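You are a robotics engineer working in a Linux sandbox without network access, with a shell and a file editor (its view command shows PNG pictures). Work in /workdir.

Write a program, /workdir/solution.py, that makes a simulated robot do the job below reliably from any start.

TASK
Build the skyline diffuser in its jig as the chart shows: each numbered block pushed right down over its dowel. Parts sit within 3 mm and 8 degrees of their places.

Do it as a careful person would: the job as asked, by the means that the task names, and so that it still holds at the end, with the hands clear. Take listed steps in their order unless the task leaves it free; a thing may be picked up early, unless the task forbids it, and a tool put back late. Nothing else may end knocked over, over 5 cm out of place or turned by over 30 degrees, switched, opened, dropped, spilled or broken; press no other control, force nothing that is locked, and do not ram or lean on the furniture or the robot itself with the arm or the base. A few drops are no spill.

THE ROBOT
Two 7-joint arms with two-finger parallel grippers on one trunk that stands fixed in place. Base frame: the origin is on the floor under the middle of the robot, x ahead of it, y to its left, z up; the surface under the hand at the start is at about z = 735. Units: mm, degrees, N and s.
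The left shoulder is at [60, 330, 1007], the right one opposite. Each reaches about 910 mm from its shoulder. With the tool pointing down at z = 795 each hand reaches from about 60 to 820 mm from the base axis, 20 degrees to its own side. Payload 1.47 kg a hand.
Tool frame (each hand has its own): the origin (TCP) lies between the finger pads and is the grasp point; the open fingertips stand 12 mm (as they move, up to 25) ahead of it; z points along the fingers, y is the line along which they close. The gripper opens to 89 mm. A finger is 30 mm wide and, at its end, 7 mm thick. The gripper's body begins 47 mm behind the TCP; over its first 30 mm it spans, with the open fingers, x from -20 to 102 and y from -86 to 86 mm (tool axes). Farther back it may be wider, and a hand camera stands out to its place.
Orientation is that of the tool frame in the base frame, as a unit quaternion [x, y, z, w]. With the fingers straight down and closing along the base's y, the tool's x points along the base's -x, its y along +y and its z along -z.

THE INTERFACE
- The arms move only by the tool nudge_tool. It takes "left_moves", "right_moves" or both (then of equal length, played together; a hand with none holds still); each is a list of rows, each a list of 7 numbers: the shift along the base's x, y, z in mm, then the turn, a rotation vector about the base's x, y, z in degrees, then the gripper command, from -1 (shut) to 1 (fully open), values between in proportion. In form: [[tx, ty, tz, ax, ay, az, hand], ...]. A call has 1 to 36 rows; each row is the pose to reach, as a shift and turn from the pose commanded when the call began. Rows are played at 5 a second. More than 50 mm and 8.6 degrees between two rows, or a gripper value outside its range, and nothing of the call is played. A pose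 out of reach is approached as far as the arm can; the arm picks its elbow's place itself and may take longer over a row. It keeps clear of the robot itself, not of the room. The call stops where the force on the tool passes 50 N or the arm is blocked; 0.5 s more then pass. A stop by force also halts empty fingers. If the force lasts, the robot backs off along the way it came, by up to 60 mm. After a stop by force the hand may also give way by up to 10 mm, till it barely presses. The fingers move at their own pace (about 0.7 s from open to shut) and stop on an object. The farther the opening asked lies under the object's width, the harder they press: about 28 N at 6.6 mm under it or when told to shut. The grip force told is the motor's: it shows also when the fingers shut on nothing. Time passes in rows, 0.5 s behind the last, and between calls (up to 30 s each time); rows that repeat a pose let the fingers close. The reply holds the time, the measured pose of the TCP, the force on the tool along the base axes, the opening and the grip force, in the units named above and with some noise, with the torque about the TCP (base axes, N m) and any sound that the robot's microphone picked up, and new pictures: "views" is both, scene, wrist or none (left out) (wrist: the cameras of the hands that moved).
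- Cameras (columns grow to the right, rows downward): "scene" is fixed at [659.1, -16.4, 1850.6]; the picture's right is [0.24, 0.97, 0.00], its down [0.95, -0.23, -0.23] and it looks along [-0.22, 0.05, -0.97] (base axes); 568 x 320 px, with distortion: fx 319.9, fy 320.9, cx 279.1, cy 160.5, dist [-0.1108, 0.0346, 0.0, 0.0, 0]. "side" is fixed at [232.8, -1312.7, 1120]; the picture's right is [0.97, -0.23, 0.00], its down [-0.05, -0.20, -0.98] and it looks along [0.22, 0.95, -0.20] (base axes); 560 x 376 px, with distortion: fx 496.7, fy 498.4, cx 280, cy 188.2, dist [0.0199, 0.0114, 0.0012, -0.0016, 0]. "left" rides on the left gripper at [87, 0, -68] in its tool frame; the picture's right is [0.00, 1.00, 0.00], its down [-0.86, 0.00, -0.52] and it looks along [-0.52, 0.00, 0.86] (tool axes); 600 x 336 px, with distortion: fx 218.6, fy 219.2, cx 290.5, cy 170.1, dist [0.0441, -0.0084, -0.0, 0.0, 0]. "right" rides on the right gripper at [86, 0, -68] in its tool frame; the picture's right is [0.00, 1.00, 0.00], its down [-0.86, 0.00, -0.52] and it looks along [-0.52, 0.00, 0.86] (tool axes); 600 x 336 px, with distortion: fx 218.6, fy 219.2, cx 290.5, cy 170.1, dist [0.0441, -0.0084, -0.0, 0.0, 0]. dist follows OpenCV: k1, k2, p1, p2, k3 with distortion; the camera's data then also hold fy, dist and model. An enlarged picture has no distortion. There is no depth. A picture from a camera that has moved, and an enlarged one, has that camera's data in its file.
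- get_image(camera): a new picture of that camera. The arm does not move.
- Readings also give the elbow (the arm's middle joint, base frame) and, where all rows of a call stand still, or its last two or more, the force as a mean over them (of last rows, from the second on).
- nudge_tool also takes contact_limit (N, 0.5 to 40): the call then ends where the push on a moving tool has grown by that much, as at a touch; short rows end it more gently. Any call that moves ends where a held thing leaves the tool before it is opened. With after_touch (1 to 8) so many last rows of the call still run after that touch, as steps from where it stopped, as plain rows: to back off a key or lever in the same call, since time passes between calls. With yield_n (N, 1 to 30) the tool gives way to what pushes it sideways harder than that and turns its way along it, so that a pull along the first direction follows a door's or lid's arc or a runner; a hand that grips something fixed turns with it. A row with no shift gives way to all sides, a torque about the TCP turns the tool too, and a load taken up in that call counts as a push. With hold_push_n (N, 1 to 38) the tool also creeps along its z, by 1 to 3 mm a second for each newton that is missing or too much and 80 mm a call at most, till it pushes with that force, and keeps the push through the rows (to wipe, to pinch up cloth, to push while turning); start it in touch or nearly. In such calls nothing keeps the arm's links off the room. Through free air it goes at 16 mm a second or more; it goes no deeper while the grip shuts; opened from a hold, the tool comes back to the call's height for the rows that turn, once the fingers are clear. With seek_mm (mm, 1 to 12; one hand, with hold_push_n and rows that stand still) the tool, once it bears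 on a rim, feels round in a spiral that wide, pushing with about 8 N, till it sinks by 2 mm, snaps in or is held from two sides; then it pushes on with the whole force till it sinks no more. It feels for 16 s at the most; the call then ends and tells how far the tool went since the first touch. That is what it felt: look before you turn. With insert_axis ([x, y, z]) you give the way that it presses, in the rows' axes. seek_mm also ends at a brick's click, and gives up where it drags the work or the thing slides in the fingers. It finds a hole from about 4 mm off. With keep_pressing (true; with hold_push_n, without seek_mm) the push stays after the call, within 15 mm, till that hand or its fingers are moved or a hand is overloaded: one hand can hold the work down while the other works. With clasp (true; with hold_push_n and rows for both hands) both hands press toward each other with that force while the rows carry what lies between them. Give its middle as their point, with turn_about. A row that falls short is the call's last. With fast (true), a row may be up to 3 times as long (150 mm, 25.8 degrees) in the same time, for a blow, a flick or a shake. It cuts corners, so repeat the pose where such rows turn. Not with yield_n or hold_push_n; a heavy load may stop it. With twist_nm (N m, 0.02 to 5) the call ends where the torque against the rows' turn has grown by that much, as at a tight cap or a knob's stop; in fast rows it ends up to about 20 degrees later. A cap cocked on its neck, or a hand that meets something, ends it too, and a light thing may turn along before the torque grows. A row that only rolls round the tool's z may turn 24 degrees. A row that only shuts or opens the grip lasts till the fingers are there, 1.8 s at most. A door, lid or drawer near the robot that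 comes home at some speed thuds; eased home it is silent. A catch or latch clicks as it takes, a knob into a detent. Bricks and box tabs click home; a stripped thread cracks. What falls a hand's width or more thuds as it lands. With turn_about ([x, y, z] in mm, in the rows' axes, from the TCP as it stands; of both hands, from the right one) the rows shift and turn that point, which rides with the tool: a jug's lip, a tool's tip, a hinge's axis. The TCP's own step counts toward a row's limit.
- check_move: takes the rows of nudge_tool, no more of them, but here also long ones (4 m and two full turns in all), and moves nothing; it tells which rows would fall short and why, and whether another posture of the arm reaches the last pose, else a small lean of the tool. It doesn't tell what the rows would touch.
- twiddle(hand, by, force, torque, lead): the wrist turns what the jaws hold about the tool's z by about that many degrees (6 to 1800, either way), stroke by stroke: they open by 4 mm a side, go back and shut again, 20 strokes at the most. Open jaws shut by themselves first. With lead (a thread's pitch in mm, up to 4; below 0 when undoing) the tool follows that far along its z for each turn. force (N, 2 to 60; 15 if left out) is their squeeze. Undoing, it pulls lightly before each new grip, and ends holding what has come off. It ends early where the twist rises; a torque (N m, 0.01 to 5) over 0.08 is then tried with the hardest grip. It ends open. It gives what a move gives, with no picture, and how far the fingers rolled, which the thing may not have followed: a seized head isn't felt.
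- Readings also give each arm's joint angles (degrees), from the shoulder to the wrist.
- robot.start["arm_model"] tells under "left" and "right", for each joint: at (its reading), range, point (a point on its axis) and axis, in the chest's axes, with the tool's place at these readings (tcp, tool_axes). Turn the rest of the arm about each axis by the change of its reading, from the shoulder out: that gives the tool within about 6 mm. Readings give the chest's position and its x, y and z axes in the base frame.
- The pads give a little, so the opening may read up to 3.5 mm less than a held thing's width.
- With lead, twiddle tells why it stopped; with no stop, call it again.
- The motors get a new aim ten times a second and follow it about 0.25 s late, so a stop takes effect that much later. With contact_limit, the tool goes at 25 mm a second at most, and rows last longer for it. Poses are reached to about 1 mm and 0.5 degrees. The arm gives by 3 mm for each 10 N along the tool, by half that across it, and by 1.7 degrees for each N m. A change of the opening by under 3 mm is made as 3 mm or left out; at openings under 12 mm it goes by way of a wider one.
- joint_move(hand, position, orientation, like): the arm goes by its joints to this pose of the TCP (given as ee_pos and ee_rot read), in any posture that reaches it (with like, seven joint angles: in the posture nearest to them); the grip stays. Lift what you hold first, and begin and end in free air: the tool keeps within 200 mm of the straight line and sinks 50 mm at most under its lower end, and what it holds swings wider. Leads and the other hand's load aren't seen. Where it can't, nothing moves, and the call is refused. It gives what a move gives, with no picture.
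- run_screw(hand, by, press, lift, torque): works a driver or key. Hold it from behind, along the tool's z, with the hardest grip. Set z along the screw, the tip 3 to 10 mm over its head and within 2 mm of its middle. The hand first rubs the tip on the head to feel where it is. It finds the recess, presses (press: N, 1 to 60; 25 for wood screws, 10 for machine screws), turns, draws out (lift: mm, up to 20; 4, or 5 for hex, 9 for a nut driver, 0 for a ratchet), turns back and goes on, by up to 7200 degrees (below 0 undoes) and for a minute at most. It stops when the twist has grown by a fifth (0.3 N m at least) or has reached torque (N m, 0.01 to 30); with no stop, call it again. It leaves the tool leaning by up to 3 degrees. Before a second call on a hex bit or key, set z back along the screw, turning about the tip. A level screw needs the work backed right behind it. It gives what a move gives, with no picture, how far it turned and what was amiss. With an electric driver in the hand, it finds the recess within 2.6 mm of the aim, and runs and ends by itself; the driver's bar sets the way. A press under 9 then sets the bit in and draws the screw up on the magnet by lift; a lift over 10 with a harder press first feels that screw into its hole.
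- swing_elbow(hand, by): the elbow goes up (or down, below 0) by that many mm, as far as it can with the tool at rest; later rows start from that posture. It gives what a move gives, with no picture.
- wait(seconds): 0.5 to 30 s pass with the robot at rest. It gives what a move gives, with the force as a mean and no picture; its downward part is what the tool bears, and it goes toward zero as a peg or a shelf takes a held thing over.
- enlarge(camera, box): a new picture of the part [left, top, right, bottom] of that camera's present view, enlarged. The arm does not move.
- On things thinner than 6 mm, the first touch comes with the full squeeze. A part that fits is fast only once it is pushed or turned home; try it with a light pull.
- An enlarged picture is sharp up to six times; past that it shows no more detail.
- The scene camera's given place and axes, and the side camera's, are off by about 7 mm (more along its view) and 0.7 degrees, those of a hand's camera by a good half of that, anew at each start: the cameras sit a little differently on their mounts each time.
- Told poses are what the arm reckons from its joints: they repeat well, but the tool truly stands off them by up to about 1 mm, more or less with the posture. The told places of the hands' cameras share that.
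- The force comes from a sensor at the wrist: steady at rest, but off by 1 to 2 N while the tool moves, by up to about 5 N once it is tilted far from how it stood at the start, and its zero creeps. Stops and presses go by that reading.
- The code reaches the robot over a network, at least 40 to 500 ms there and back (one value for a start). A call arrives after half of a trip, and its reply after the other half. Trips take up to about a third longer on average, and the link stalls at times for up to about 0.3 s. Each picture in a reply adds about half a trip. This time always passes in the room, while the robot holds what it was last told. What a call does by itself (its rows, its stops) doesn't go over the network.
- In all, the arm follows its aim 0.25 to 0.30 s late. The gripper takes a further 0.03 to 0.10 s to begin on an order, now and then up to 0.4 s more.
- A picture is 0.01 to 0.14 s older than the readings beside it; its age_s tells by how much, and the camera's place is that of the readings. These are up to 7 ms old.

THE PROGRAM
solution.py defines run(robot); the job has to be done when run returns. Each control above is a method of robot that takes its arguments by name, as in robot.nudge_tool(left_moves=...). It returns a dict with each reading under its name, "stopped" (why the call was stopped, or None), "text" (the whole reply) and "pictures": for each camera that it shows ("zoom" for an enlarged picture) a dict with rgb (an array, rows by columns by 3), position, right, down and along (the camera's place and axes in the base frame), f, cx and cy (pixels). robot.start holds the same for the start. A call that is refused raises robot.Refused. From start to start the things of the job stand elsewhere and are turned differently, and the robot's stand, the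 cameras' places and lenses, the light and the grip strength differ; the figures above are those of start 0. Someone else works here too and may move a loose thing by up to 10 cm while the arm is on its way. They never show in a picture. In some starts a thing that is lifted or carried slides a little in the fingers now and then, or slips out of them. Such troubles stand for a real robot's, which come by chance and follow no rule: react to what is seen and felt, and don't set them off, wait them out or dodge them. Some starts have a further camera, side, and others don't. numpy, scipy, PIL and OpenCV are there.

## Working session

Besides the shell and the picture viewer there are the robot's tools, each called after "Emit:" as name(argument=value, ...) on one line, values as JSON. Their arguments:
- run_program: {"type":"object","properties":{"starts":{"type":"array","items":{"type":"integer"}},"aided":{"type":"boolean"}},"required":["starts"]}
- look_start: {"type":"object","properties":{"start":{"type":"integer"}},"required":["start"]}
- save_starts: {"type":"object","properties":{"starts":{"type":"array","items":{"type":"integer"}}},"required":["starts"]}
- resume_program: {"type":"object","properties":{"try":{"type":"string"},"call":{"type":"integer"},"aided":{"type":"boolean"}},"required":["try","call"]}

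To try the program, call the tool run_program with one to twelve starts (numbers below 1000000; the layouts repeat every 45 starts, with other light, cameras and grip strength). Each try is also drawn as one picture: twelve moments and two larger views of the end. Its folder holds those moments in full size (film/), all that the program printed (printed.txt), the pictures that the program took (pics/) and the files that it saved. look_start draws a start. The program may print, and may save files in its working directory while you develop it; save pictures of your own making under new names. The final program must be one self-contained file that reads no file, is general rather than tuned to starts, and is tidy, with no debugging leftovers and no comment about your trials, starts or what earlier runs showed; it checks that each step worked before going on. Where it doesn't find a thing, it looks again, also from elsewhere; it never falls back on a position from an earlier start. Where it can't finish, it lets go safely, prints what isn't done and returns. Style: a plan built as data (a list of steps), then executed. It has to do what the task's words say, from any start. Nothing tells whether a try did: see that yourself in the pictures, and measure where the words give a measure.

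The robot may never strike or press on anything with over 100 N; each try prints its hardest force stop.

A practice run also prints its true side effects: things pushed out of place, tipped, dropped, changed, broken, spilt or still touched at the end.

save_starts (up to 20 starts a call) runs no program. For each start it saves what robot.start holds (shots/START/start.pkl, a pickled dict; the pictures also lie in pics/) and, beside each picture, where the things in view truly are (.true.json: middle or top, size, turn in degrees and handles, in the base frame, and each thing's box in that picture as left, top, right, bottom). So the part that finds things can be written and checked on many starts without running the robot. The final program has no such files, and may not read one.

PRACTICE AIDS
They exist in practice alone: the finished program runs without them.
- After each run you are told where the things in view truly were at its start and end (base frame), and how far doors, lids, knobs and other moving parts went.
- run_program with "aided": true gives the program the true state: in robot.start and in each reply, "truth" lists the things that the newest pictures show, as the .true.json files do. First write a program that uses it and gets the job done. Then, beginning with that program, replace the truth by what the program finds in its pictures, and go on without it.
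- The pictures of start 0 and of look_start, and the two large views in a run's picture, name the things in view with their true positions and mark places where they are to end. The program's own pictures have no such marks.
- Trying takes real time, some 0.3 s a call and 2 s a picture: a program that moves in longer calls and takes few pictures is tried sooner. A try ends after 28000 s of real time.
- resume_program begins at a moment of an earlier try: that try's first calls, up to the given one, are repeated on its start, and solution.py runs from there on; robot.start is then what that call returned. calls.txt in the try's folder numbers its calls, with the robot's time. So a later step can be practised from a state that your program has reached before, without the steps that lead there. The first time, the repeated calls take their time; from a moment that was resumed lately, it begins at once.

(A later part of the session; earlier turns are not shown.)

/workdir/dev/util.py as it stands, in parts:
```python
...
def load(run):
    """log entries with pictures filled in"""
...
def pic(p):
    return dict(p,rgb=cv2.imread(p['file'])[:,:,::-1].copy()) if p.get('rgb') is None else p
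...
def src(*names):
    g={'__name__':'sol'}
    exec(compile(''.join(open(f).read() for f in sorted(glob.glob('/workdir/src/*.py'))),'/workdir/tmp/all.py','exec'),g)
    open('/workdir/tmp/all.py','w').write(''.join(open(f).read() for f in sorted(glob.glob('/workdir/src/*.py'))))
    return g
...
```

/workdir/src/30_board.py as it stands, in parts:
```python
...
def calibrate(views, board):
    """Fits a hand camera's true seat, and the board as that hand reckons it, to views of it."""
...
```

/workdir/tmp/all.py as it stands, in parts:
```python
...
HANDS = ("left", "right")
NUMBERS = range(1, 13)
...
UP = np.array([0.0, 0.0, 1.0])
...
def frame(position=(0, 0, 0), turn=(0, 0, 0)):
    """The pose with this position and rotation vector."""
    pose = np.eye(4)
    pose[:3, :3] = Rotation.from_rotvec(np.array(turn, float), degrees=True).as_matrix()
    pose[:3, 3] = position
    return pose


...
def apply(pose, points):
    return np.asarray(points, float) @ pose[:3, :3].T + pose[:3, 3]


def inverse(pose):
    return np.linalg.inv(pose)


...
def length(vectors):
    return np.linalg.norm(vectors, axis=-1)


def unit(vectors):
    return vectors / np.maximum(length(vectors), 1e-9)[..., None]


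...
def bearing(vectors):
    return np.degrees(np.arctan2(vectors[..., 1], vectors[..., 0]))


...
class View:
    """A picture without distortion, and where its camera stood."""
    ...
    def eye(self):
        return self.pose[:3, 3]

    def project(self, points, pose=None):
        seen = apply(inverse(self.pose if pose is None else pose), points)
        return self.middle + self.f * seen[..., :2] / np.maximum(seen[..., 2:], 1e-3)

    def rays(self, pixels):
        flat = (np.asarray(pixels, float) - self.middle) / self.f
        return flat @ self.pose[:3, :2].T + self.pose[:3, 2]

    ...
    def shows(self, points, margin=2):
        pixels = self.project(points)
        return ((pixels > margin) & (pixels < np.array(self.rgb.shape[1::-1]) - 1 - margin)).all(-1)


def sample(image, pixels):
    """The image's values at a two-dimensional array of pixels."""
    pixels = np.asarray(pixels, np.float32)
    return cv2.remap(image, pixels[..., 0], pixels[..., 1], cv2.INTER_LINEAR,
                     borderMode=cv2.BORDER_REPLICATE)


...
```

```bash
cd /workdir; cat > tmp/t2.py <<'E'
import sys;sys.path.insert(0,'dev')
from util import *
globals().update(src())
np.set_printoptions(suppress=True,precision=2,linewidth=200)
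D=[]
for run in sorted(glob.glob('runs/009*')+glob.glob('runs/010*')):
    L=load(run)
    if len(L)<30: continue
    E=[(k['camera'],pic(r['pictures']['zoom']),r) for n,k,r in L if n=='enlarge']
    T={}
    for r in [L[0][2]]+[r for c,v,r in E]:
        for t in r['truth']:
            if 'block' in t['name']: T[int(t['size'][2]-20)//10]=t
            else: T[t['name']]=t
    b=frame(np.add(T['diffuser board']['centre'],[10,0,0]))
    M={'scene':np.eye(4)}
    for h in HANDS: M[h]=calibrate([View(v) for c,v,r in E[3:] if c==h][:4],b)[0]
    D.append((run,T,[(c,v,M[c]) for c,v,r in E]))
pickle.dump(D,open('tmp/D.pkl','wb'))
rows=[]
for run,T,V in D:
    row=[]
    for n in NUMBERS:
        t=T[n];P=frame(np.add(t['centre'],UP*t['size'][2]/2),UP*t['yaw'])
        best=None
        for c,p,M in V:
            v=View(p,M)
            if c=='scene' or not v.shows(P[:3,3],30): continue
            s=unit(v.eye-P[:3,3])[2]
            if v.project(P[:3,3])[1]>250: s-=.5
            if best is None or s>best[0]: best=(s,v)
        u,w=np.meshgrid(np.linspace(-25,25,125),np.linspace(25,-25,125))
        v=best[1] if best else v
        row.append(sample(v.rgb,v.project(apply(P,np.dstack([u,w,0*u])))))
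    rows.append(np.hstack(row))
im=np.vstack(rows)
run,T,V=D[5];t=T['diffuser chart'];print(t)
v=View(V[-1][1],V[-1][2])
C=frame(t['centre'],UP*t['yaw'])@frame((0,-48,0),(70,0,0))
u,w=np.meshgrid(np.arange(-230,230,1.),np.arange(160,-160,-1.))
ch=sample(v.rgb,v.project(apply(C,np.dstack([u,w,0*u]))))
im=np.vstack([im,np.hstack([ch,np.zeros((320,1500-460,3),np.uint8)])])
cv2.imwrite('tmp/a.png',im[:,:,::-1])
E
python3 tmp/t2.py
```

```text
{'name': 'diffuser chart', 'centre': [828.0, -241.0, 868.0], 'size': [420.0, 193.0, 265.0], 'yaw': -78.0, 'tilt': 0, 'foot_top_z': [735.0, 1000.0]}
```

View /workdir/tmp/a.png

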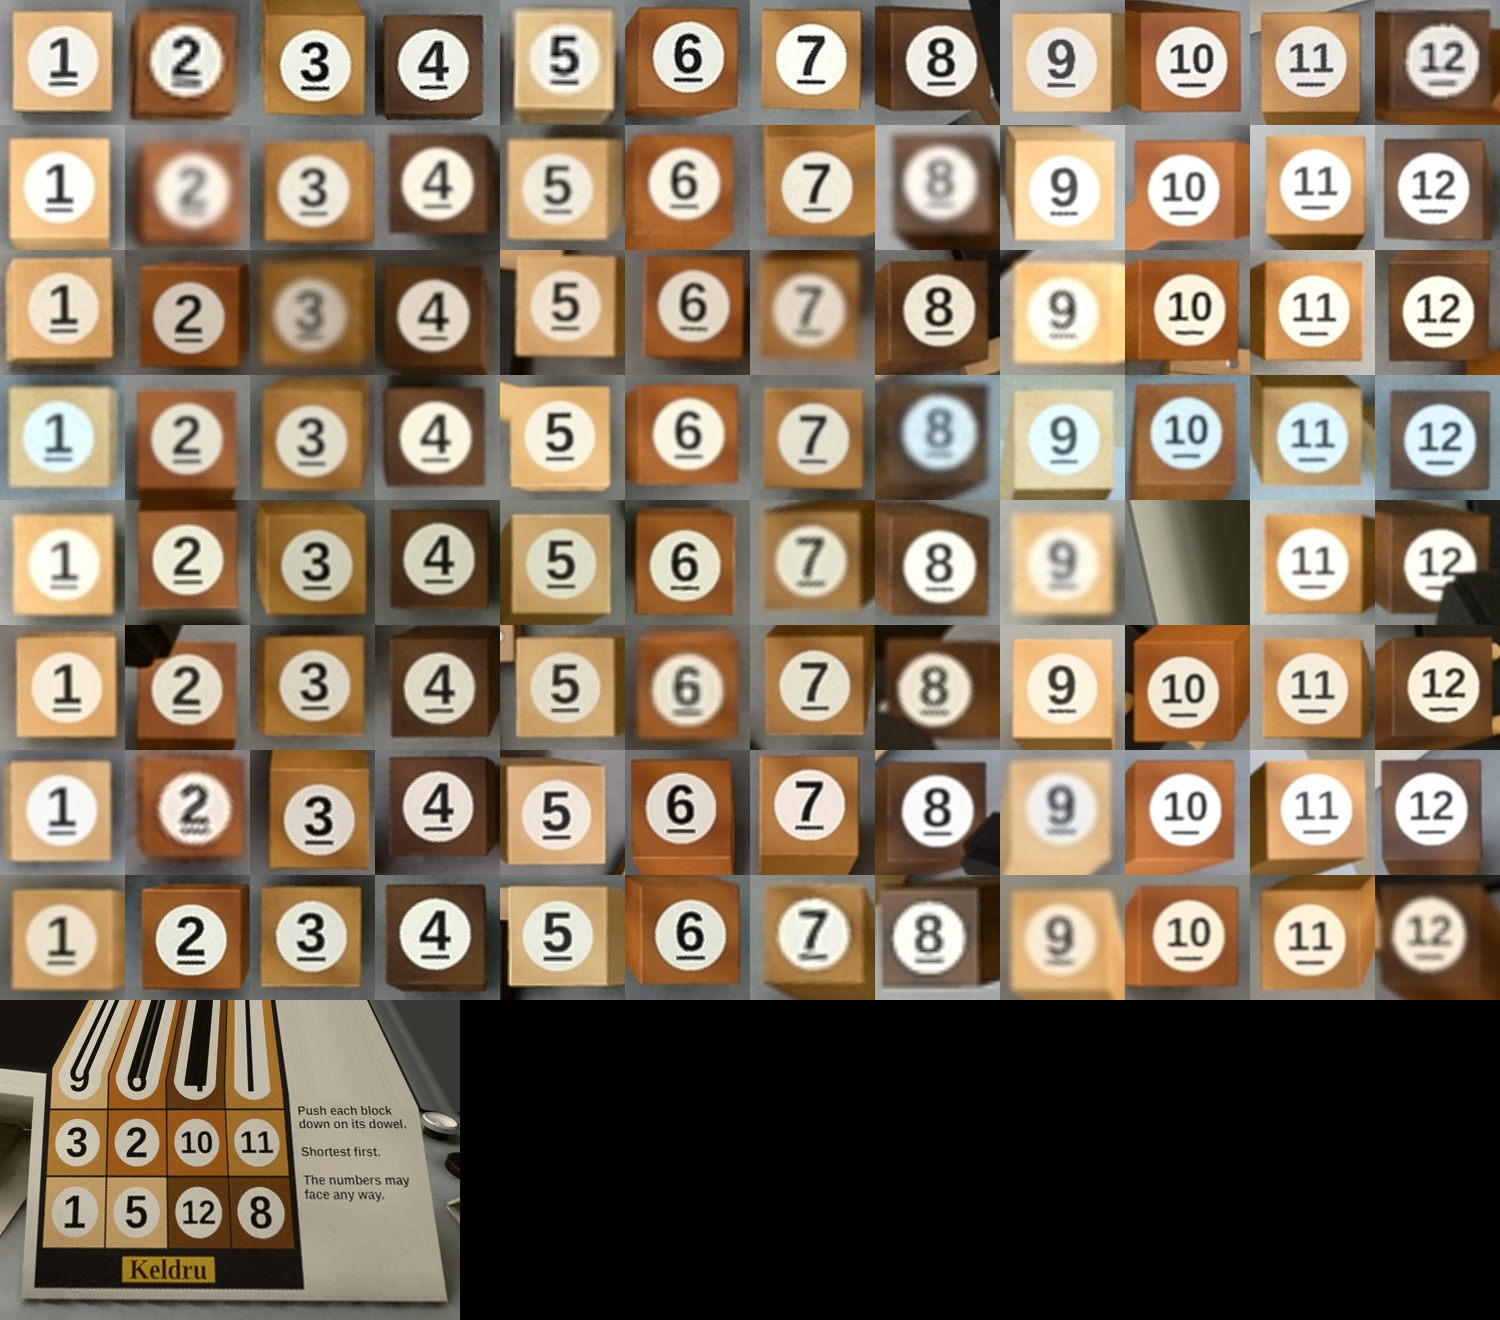

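```bash
cd /workdir; cat > src/40_disc.py <<'E'


# ---------------------------------------------------------------------------- numbered discs

DISC_RADIUS = 14.25
ANGLES = np.radians(np.arange(0, 360, 3))
CIRCLE = np.column_stack([np.cos(ANGLES), np.sin(ANGLES)])
RINGS = np.linspace(0.05, 0.85, 17)
POLAR = RINGS[:, None, None] * CIRCLE


def ellipse_points(ellipse):
    middle, axes, angle = ellipse
    return middle + (CIRCLE * axes / 2) @ frame(turn=UP * angle)[:2, :2].T


def off_ellipse(points, ellipse):
    """How far outside of an ellipse points lie, in pixels."""
    middle, axes, angle = ellipse
    own = (points - middle) @ frame(turn=UP * angle)[:2, :2]
    return length(own) * (1 - 1 / np.maximum(length(own / axes * 2), 1e-6))


def peak_of(scores):
    """Where each row has its greatest value, between the columns."""
    column = scores[:, 1:-1].argmax(1) + 1
    before, at, after = (scores[np.arange(len(scores)), column + step] for step in (-1, 0, 1))
    return column + np.clip(0.5 * (before - after) / np.minimum(before - 2 * at + after, -1e-6), -1, 1)


def white_outlines(view):
    """The outlines of all white ellipses, as pixels."""
    blue = cv2.GaussianBlur(view.rgb[..., 2].astype(np.float32), (0, 0), 0.6)
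    ellipses = []
    for level in range(70, 250, 10):
        contours, tree = cv2.findContours((blue > level).astype(np.uint8), cv2.RETR_CCOMP,
                                          cv2.CHAIN_APPROX_NONE)
        for contour, (_, _, _, parent) in zip(contours, tree[0] if contours else []):
            if parent >= 0 or len(contour) < 30:
                continue
            points = contour[:, 0].astype(np.float32)
            ellipse = cv2.fitEllipse(points)
            short, long = sorted(ellipse[1])
            if short > max(8, 0.2 * long):
                rough = np.percentile(abs(off_ellipse(points, ellipse)), 90)
                if rough < 0.55 + 0.012 * short:
                    ellipses.append((rough / short, ellipse))
    outlines = []
    for _, ellipse in sorted(ellipses, key=lambda pair: pair[0]):
        middle, short = np.array(ellipse[0]), min(ellipse[1])
        if any(length(outline.mean(0) - middle) < short / 3 for outline in outlines):
            continue
        rough = ellipse_points(ellipse)
        outward = unit(rough - middle)
        steps = np.linspace(-1, 1, 21) * (2 + 0.03 * short)
        profiles = sample(blue, rough[:, None] + steps[:, None] * outward[:, None])
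        drop = cv2.GaussianBlur(-np.gradient(profiles, axis=1), (0, 0), 1.5)
        outline = rough + outward * np.interp(peak_of(drop), range(21), steps)[:, None]
        misses = abs(off_ellipse(outline, cv2.fitEllipse(outline.astype(np.float32))))
        outlines.append(outline[misses < 3 * np.median(misses)])
    return outlines


def circle_normals(rays):
    """The two ways in which a circle can face whose outline lies on these rays."""
    x, y, z = unit(rays).T
    a, b, c, d, e, f = np.linalg.svd(np.column_stack(
        [x * x, y * y, z * z, 2 * x * y, 2 * x * z, 2 * y * z]), full_matrices=False)[2][-1]
    cone = np.array([[a, d, e], [d, b, f], [e, f, c]])
    (low, middle, high), axes = np.linalg.eigh(-cone * np.sign(np.linalg.det(cone)))
    along = axes[:, 0] * -np.sign(axes[:, 0] @ rays.mean(0)) * np.sqrt((middle - low) / (high - low))
    across = axes[:, 2] * np.sqrt((high - middle) / (high - low))
    return [along + across, along - across]


def circle_facing(rays, normal):
    """A circle of radius 1 with this normal: its pose from the eye, and how unround it is."""
    pose = np.eye(4)
    pose[:3, :3] = Rotation.align_vectors([normal], [UP])[0].as_matrix()
    own = rays @ pose[:3, :3]
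    flat = own[:, :2] / np.maximum(-own[:, 2:], 1e-3)
    middle = np.linalg.lstsq(np.column_stack([2 * flat, np.ones(len(flat))]),
                             (flat ** 2).sum(1), rcond=None)[0][:2]
    radii = length(flat - middle)
    pose[:3, 3] = pose[:3, :3] @ np.r_[middle, -1] / radii.mean()
    return pose, radii.std() / radii.mean()
E
cat > tmp/t3.py <<'E'
import sys;sys.path.insert(0,'dev')
from util import *
globals().update(src())
import time
np.set_printoptions(suppress=True,precision=2,linewidth=200)
D=pickle.load(open('tmp/D.pkl','rb'))
G=np.dstack(np.meshgrid(np.linspace(-1,1,96),np.linspace(1,-1,96))+(np.zeros((96,96)),))
pat={n:[] for n in NUMBERS};rad=[];tt=[]
for run,T,V in D:
    for c,p,M in V:
        if c=='scene': continue
        v=View(p,M);t0=time.time();O=white_outlines(v);tt.append(time.time()-t0)
        for o in O:
            C,e=circle_facing(v.rays(o),UP)
            for n in NUMBERS:
                t=T[n];top=np.add(t['centre'],UP*t['size'][2]/2)
                r=(top[2]-v.eye[2])/C[2,3];q=v.eye+r*C[:3,3]
                if length(q-top)<6:
                    px=v.f*r/length(q-v.eye)
                    rad.append((r,e,px,*(q-top)[:2],n))
                    if px>17 and e<.01:
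                        im=sample(v.rgb[...,1],v.project(apply(frame(q,UP*t['yaw']),G*r))).astype(float)
                        m=length(G)<.85;lo,hi=np.percentile(im[m],[2,80]);pat[n].append(np.clip((hi-im)/(hi-lo),0,1)*(length(G)<.9))
rad=np.array(rad);print('time',np.mean(tt),len(rad))
for a,b in((0,10),(10,15),(15,20),(20,30),(30,99)):
    k=(rad[:,2]>a)&(rad[:,2]<=b);print(a,b,k.sum(),np.median(rad[k],0),rad[k].std(0))
print([len(p) for p in pat.values()])
B=[np.median(pat[n],0) for n in NUMBERS]
# chart: triangulate the discs
order=[9,6,4,7,3,2,10,11,1,5,12,8];cp={n:[] for n in NUMBERS}
for run,T,V in D:
    v=View(V[-1][1],V[-1][2]);O=[o for o in white_outlines(v) if np.ptp(o[:,0])>25]
    N=[[n for n in circle_normals(v.rays(o))] for o in O]
    n=unit(np.median([min(k,key=lambda n:length(n-[-.8,0,.6])) for k in N],0))
    C=[circle_facing(v.rays(o),n)[0] for o in O];P=np.array([c[:3,3] for c in C])
    d=np.sort(length(P[:,None]-P),1)[:,1]
    print(run,len(O),'normal',n,'lean',np.degrees(np.arcsin(n[2])).round(1),bearing(n).round(1),'pitch/r',np.median(d).round(3),T.get('diffuser chart',{}).get('yaw'))
    if len(O)==12:
        x=unit(np.cross(UP,n));y=np.cross(n,x);k=sorted(range(12),key=lambda i:(-round((P[i]-P.mean(0))@y/2.7),P[i]@x))
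        for num,i in zip(order,k):
            im=sample(v.rgb[...,1],v.project(v.eye+20*(P[i]+G[...,:1]*x+G[...,1:2]*y))).astype(float)
            m=length(G)<.85;lo,hi=np.percentile(im[m],[2,80]);cp[num].append(np.clip((hi-im)/(hi-lo),0,1)*(length(G)<.9))
    if 'diffuser chart' in T:
        t=T['diffuser chart'];F=frame(t['centre'],UP*t['yaw'])
        for r in (22,23,24,25,26):
            q=apply(inverse(F),v.eye+r*P);nn=n@F[:3,:3];off=np.mean(q@nn)
            print('    r',r,'bottom y',((off+132.5*nn[2])/nn[1]).round(1),'top y',((off-132.5*nn[2])/nn[1]).round(1),'x',q[:,0].min().round(),q[:,0].max().round(),'z',q[:,2].min().round()+868)
Cc=[np.median(cp[n],0) for n in NUMBERS]
pickle.dump((B,Cc),open('tmp/glyph.pkl','wb'))
for n in NUMBERS:
    def bb(a):
        ys,xs=np.nonzero(a>.5);return np.array([xs.min(),xs.max(),ys.min(),ys.max()])
    print(n,bb(B[n-1][:74]),bb(Cc[n-1]),bb(B[n-1][74:])+[0,0,74,74])
cv2.imwrite('tmp/a.png',255-255*np.vstack([np.hstack(B),np.hstack(Cc)]))
E
python3 tmp/t3.py
```

```text
time 0.034372816483179726 226
0 10 93 [14.39  0.01  8.03  1.63 -0.58  6.  ] [2.42 0.03 1.13 1.47 1.52 3.29]
10 15 3 [14.43  0.   10.29  1.29 -0.53 11.  ] [0.03 0.   2.01 0.38 0.99 4.24]
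15 20 92 [14.28  0.   17.61  0.76 -0.9   4.  ] [0.11 0.   1.28 1.12 1.17 2.54]
20 30 38 [14.37  0.   21.71  0.56 -0.45 10.  ] [0.08 0.   1.39 0.94 1.08 3.94]
30 99 0 [nan nan nan nan nan nan] [nan nan nan nan nan nan]
[1, 14, 4, 11, 11, 9, 10, 6, 8, 9, 9, 7]
runs/009_start10 13 normal [-0.84  0.09  0.53] lean 32.2 173.7 pitch/r 2.683 -98.0
    r 22 bottom y 47.1 top y 214.0 x -435.0 29.0 z 543.0
    r 23 bottom y 72.2 top y 239.1 x -453.0 32.0 z 518.0
    r 24 bottom y 97.3 top y 264.3 x -471.0 35.0 z 493.0
    r 25 bottom y 122.4 top y 289.4 x -489.0 38.0 z 467.0
    r 26 bottom y 147.6 top y 314.5 x -508.0 41.0 z 442.0
runs/009_start19 12 normal [-0.85 -0.03  0.52] lean 31.5 -177.9 pitch/r 2.639 -88.0
    r 22 bottom y -140.4 top y 21.8 x -149.0 26.0 z 838.0
    r 23 bottom y -125.0 top y 37.2 x -153.0 30.0 z 825.0
    r 24 bottom y -109.6 top y 52.6 x -158.0 33.0 z 813.0
    r 25 bottom y -94.2 top y 68.0 x -163.0 36.0 z 800.0
    r 26 bottom y -78.8 top y 83.4 x -168.0 39.0 z 788.0
runs/010_start15 10 normal [-0.85  0.02  0.53] lean 32.1 178.6 pitch/r 2.644 -90.0
    r 22 bottom y -67.7 top y 98.4 x -444.0 30.0 z 626.0
    r 23 bottom y -47.0 top y 119.1 x -462.0 33.0 z 604.0
    r 24 bottom y -26.3 top y 139.8 x -480.0 37.0 z 582.0
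    r 25 bottom y -5.6 top y 160.5 x -498.0 40.0 z 560.0
    r 26 bottom y 15.0 top y 181.1 x -516.0 43.0 z 538.0
runs/010_start2 11 normal [-0.85 -0.03  0.53] lean 32.0 -178.0 pitch/r 2.647 -87.0
    r 22 bottom y -83.2 top y 82.2 x -446.0 23.0 z 631.0
    r 23 bottom y -65.0 top y 100.5 x -462.0 28.0 z 610.0
    r 24 bottom y -46.7 top y 118.8 x -479.0 33.0 z 588.0
    r 25 bottom y -28.4 top y 137.1 x -495.0 38.0 z 567.0
    r 26 bottom y -10.1 top y 155.4 x -512.0 43.0 z 545.0
runs/010_start27 11 normal [-0.84  0.11  0.54] lean 32.5 172.4 pitch/r 2.65 -96.0
    r 22 bottom y -104.4 top y 64.2 x -428.0 104.0 z 649.0
    r 23 bottom y -84.1 top y 84.5 x -448.0 108.0 z 628.0
    r 24 bottom y -63.9 top y 104.7 x -468.0 112.0 z 608.0
    r 25 bottom y -43.6 top y 125.0 x -488.0 117.0 z 587.0
    r 26 bottom y -23.4 top y 145.2 x -507.0 121.0 z 567.0
runs/010_start31 8 normal [-0.83 -0.15  0.54] lean 32.5 -169.4 pitch/r 2.653 -78.0
    r 22 bottom y -146.1 top y 22.9 x -152.0 24.0 z 834.0
    r 23 bottom y -128.5 top y 40.5 x -155.0 28.0 z 822.0
    r 24 bottom y -110.9 top y 58.1 x -158.0 33.0 z 810.0
    r 25 bottom y -93.3 top y 75.7 x -161.0 38.0 z 798.0
    r 26 bottom y -75.7 top y 93.4 x -165.0 43.0 z 786.0
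runs/010_start42 10 normal [-0.85  0.04  0.52] lean 31.5 177.1 pitch/r 2.655 -91.0
    r 22 bottom y -94.4 top y 67.9 x -290.0 265.0 z 691.0
    r 23 bottom y -75.5 top y 86.8 x -303.0 278.0 z 672.0
    r 24 bottom y -56.5 top y 105.8 x -316.0 290.0 z 654.0
    r 25 bottom y -37.5 top y 124.8 x -329.0 302.0 z 635.0
    r 26 bottom y -18.6 top y 143.7 x -342.0 315.0 z 617.0
runs/010_start7 9 normal [-0.83  0.16  0.53] lean 31.8 169.3 pitch/r 2.66 -100.0
    r 22 bottom y -116.6 top y 47.9 x -386.0 30.0 z 763.0
    r 23 bottom y -98.7 top y 65.8 x -403.0 31.0 z 748.0
    r 24 bottom y -80.9 top y 83.6 x -420.0 33.0 z 733.0
    r 25 bottom y -63.0 top y 101.5 x -437.0 35.0 z 717.0
    r 26 bottom y -45.2 top y 119.4 x -455.0 37.0 z 702.0
1 [32 65 17 68] [29 68 19 76] [31 64 77 79]
2 [30 64 17 67] [27 67 18 76] [30 65 76 79]
3 [30 64 17 68] [27 66 18 76] [30 65 76 79]
4 [28 67 17 68] [25 70 18 76] [30 65 76 79]
5 [30 65 17 68] [28 67 18 76] [30 65 77 80]
6 [30 63 17 68] [27 66 18 76] [31 64 76 80]
7 [30 64 17 68] [28 67 18 76] [30 65 76 80]
8 [30 64 17 68] [27 66 19 76] [30 65 76 79]
9 [30 64 17 68] [27 66 18 77] [30 65 76 80]
10 [21 75 24 61] [17 78 26 68] [30 65 76 79]
11 [21 76 24 61] [17 79 27 67] [30 65 76 79]
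12 [21 75 24 61] [18 78 27 68] [30 65 76 79]
numpy/_core/fromnumeric.py:3860: RuntimeWarning: Mean of empty slice.
  return _methods._mean(a, axis=axis, dtype=dtype,
numpy/_core/_methods.py:136: RuntimeWarning: invalid value encountered in divide
  ret = um.true_divide(
numpy/_core/_methods.py:222: RuntimeWarning: Degrees of freedom <= 0 for slice
  ret = _var(a, axis=axis, dtype=dtype, out=out, ddof=ddof,
numpy/_core/_methods.py:180: RuntimeWarning: invalid value encountered in divide
  arrmean = um.true_divide(arrmean, div, out=arrmean,
numpy/_core/_methods.py:211: RuntimeWarning: invalid value encountered in divide
  ret = um.true_divide(
[ WARN:0@5.677] global loadsave.cpp:1063 imwrite_ Unsupported depth image for selected encoder is fallbacked to CV_8U.
```

View /workdir/tmp/a.png

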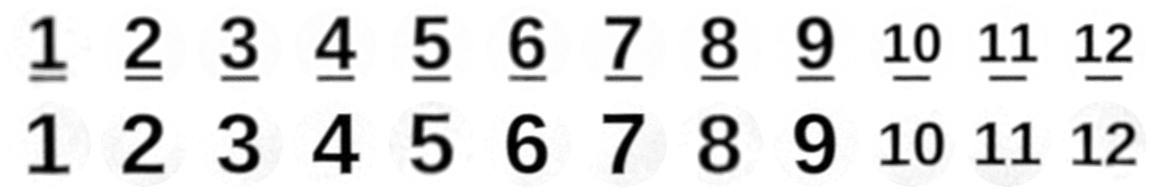

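```bash
cd /workdir; ls; ls src dev tmp runs; wc -l src/*.py; cat src/10_core.py
```

```text
dev
pics
runs
shots
solution.py
src
start0
tmp
dev:
base.py
e1.py
e2.py
e3.py
e4.py
logwrap.py
util.py

runs:
004_start5
005_start0
006_start0
007_start0
008_start0
009_start10
009_start19
009_start2
010_start15
010_start2
010_start26
010_start27
010_start31
010_start42
010_start7

src:
10_core.py
20_view.py
30_board.py
40_disc.py

tmp:
D.pkl
a.png
all.py
b.png
ba.py
c.py
g.py
glyph.pkl
k.py
mont.py
ov.py
sheet.py
t1.py
t2.py
t3.py
  204 src/10_core.py
   60 src/20_view.py
   71 src/30_board.py
   86 src/40_disc.py
  421 total
"""Builds the skyline diffuser: each numbered block goes over its dowel, as the chart shows.

Units are mm, degrees and N. A pose is a 4 x 4 matrix in the base frame. A block's own frame
lies in its middle, with z toward its number. The board's frame lies on its top, in the middle
of the dowels, with x away from the brass plate.
"""
import itertools
from collections import namedtuple

import cv2
import numpy as np
from scipy.optimize import least_squares
from scipy.spatial.transform import Rotation

HANDS = ("left", "right")
NUMBERS = range(1, 13)
TABLE = 735.0
BLOCK_WIDTH = 40.0
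BOARD_THICKNESS = 12.0
DOWEL_HEIGHT = 12.0
DOWEL_PITCH = 42.0
# Row by row from the back, each from the left: the order in which the chart is read.
DOWELS = np.array([[(1 - row) * DOWEL_PITCH, (1.5 - column) * DOWEL_PITCH, 0.0]
                   for row in range(3) for column in range(4)])
UP = np.array([0.0, 0.0, 1.0])
FULLY_OPEN = 89.0


class Trouble(Exception):
    """A step could not be done."""


# ---------------------------------------------------------------------------- geometry

def height_of(number):
    return 20.0 + 10.0 * number


def half_size(number):
    return np.array([BLOCK_WIDTH, BLOCK_WIDTH, height_of(number)]) / 2


def frame(position=(0, 0, 0), turn=(0, 0, 0)):
    """The pose with this position and rotation vector."""
    pose = np.eye(4)
    pose[:3, :3] = Rotation.from_rotvec(np.array(turn, float), degrees=True).as_matrix()
    pose[:3, 3] = position
    return pose


def turn_of(matrix):
    return Rotation.from_matrix(matrix[..., :3, :3]).as_rotvec(degrees=True)


def apply(pose, points):
    return np.asarray(points, float) @ pose[:3, :3].T + pose[:3, 3]


def inverse(pose):
    return np.linalg.inv(pose)


def shifted(pose, shift):
    moved = np.array(pose)
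    moved[..., :3, 3] += shift
    return moved


def at_height(pose, z):
    return shifted(pose, UP * (z - pose[2, 3]))


def length(vectors):
    return np.linalg.norm(vectors, axis=-1)


def unit(vectors):
    return vectors / np.maximum(length(vectors), 1e-9)[..., None]


def wrap(angle, period=360.0):
    return (angle + period / 2) % period - period / 2


def bearing(vectors):
    return np.degrees(np.arctan2(vectors[..., 1], vectors[..., 0]))


def lean_of(pose):
    """How far the z of a pose leans from the vertical."""
    return np.degrees(np.arccos(np.clip(pose[2, 2], -1, 1)))


def difference(a, b):
    """Distance and angle between two poses."""
    return length(a[:3, 3] - b[:3, 3]), length(turn_of(a @ inverse(b)))


FINGERS_DOWN = frame(turn=(180, 0, 0))


def tool_pose(position, heading, tilt):
    """Fingers down and camera toward `heading`; a tilt swings the fingers toward the camera."""
    return frame(position, UP * heading) @ FINGERS_DOWN @ frame(turn=(0, tilt, 0))


def heading_of(poses):
    """The turn of tool poses about the vertical, whatever their tilt."""
    quaternion = Rotation.from_matrix((poses @ FINGERS_DOWN)[..., :3, :3]).as_quat()
    return wrap(2 * np.degrees(np.arctan2(quaternion[..., 2], quaternion[..., 3])))


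# ---------------------------------------------------------------------------- the arms

class Stopped(Trouble):
    """A move through free air ended early."""


class Arm:
    """One arm with its gripper. It keeps track of the pose that it was last told."""

    def __init__(self, robot, side):
        self.robot, self.side = robot, side
        self.sign = 1 if side == "left" else -1
        self.shoulder = np.add(robot.start["chest position"],
                               robot.start["arm_model"][side]["point"][0])
        self.note(robot.start)
        self.aim = self.pose
        self.opening = self.width
        self.lens = robot.start["pictures"][side]
        self.mount = inverse(self.pose) @ camera_pose(self.lens)
        self.mount_error = np.eye(4)

    def note(self, reply):
        self.pose = frame(reply[self.side + "_ee_pos"])
        self.pose[:3, :3] = Rotation.from_quat(reply[self.side + "_ee_rot"]).as_matrix()
        self.width = reply[self.side + "_gripper_width"]
        self.force = np.array(reply[self.side + "_ft_force"])
        self.roll = self.sign * reply[self.side + "_joint angles"][6]

    def outward(self, poses):
        return bearing(poses[..., :3, 3] - self.shoulder)

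    def twist(self, poses):
        """The camera's side against the arm's own direction: about the last joint's angle."""
        return wrap(heading_of(poses) - self.outward(poses))

    def line(self, start, end, pace):
        """Poses from start to end, `pace` apart, that keep off the end stop of the last joint."""
        headings = [self.outward(pose) + self.twist(pose) for pose in (start, end)]
        if abs(self.twist(start)) > 150:
            headings[0] += 360 * round((self.roll - self.twist(start)) / 360)
        if difference(start, end)[1] < 30:
            headings[1] = headings[0] + wrap(headings[1] - headings[0])
        ends = [np.r_[pose[:3, 3], heading, turn_of(inverse(tool_pose(0, heading, 0)) @ pose)]
                for pose, heading in zip((start, end), headings)]
        change = ends[1] - ends[0]
        turn = abs(change[3]) + length(change[4:]) * (length(change[4:]) > 0)
        count = int(np.ceil(max(length(change[:3]) / pace, turn / 7.5, 1)))
        return [tool_pose(v[:3], v[3], 0) @ frame(turn=v[4:])
                for v in np.linspace(ends[0], ends[1], count + 1)[1:]]

    def route(self, corners, pace=40):
        """Poses from the present aim through the corners, with a pause at each."""
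        poses = []
        for start, end in zip([self.aim] + corners, corners):
            if max(difference(start, end)) > 0.05:
                poses += self.line(start, end, pace) + [end]
        return poses or [corners[-1]]

    def rows(self, poses):
        grip = float(np.clip(2 * self.opening / FULLY_OPEN - 1, -1, 1))
        return {self.side + "_moves": [
            [*(pose[:3, 3] - self.aim[:3, 3]).tolist(),
             *turn_of(pose @ inverse(self.aim)).tolist(), grip] for pose in poses]}

    def play(self, poses, **options):
        """Goes through the poses. Returns why the robot stopped short, or None."""
        while poses:
            batch = list(itertools.takewhile(lambda pose: difference(pose, self.aim)[1] < 160,
                                             poses[:36]))
            poses = poses[len(batch):]
            reply = self.robot.nudge_tool(**self.rows(batch), views="none", **options)
            self.note(reply)
            if reply["stopped"]:
                self.aim = self.pose
                return reply["stopped"]
            self.aim = batch[-1]
        return None

    def go(self, *corners, pace=40):
        """Moves through free air."""
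        stopped = self.play(self.route(list(corners), pace))
        off, angle = difference(self.pose, self.aim)
        if stopped or off > 4 or angle > 3:
            self.aim = self.pose
            raise Stopped(stopped or f"the {self.side} hand fell short by {off:.0f} mm")
        error = self.pose @ inverse(self.aim)
        self.aim = frame(0.7 * self.aim[:3, 3] + 0.3 * self.pose[:3, 3], 0.3 * turn_of(error)) \
            @ shifted(self.aim, -self.aim[:3, 3])

    def set_opening(self, opening):
        self.opening = opening
        self.play([self.aim] * 2)
```

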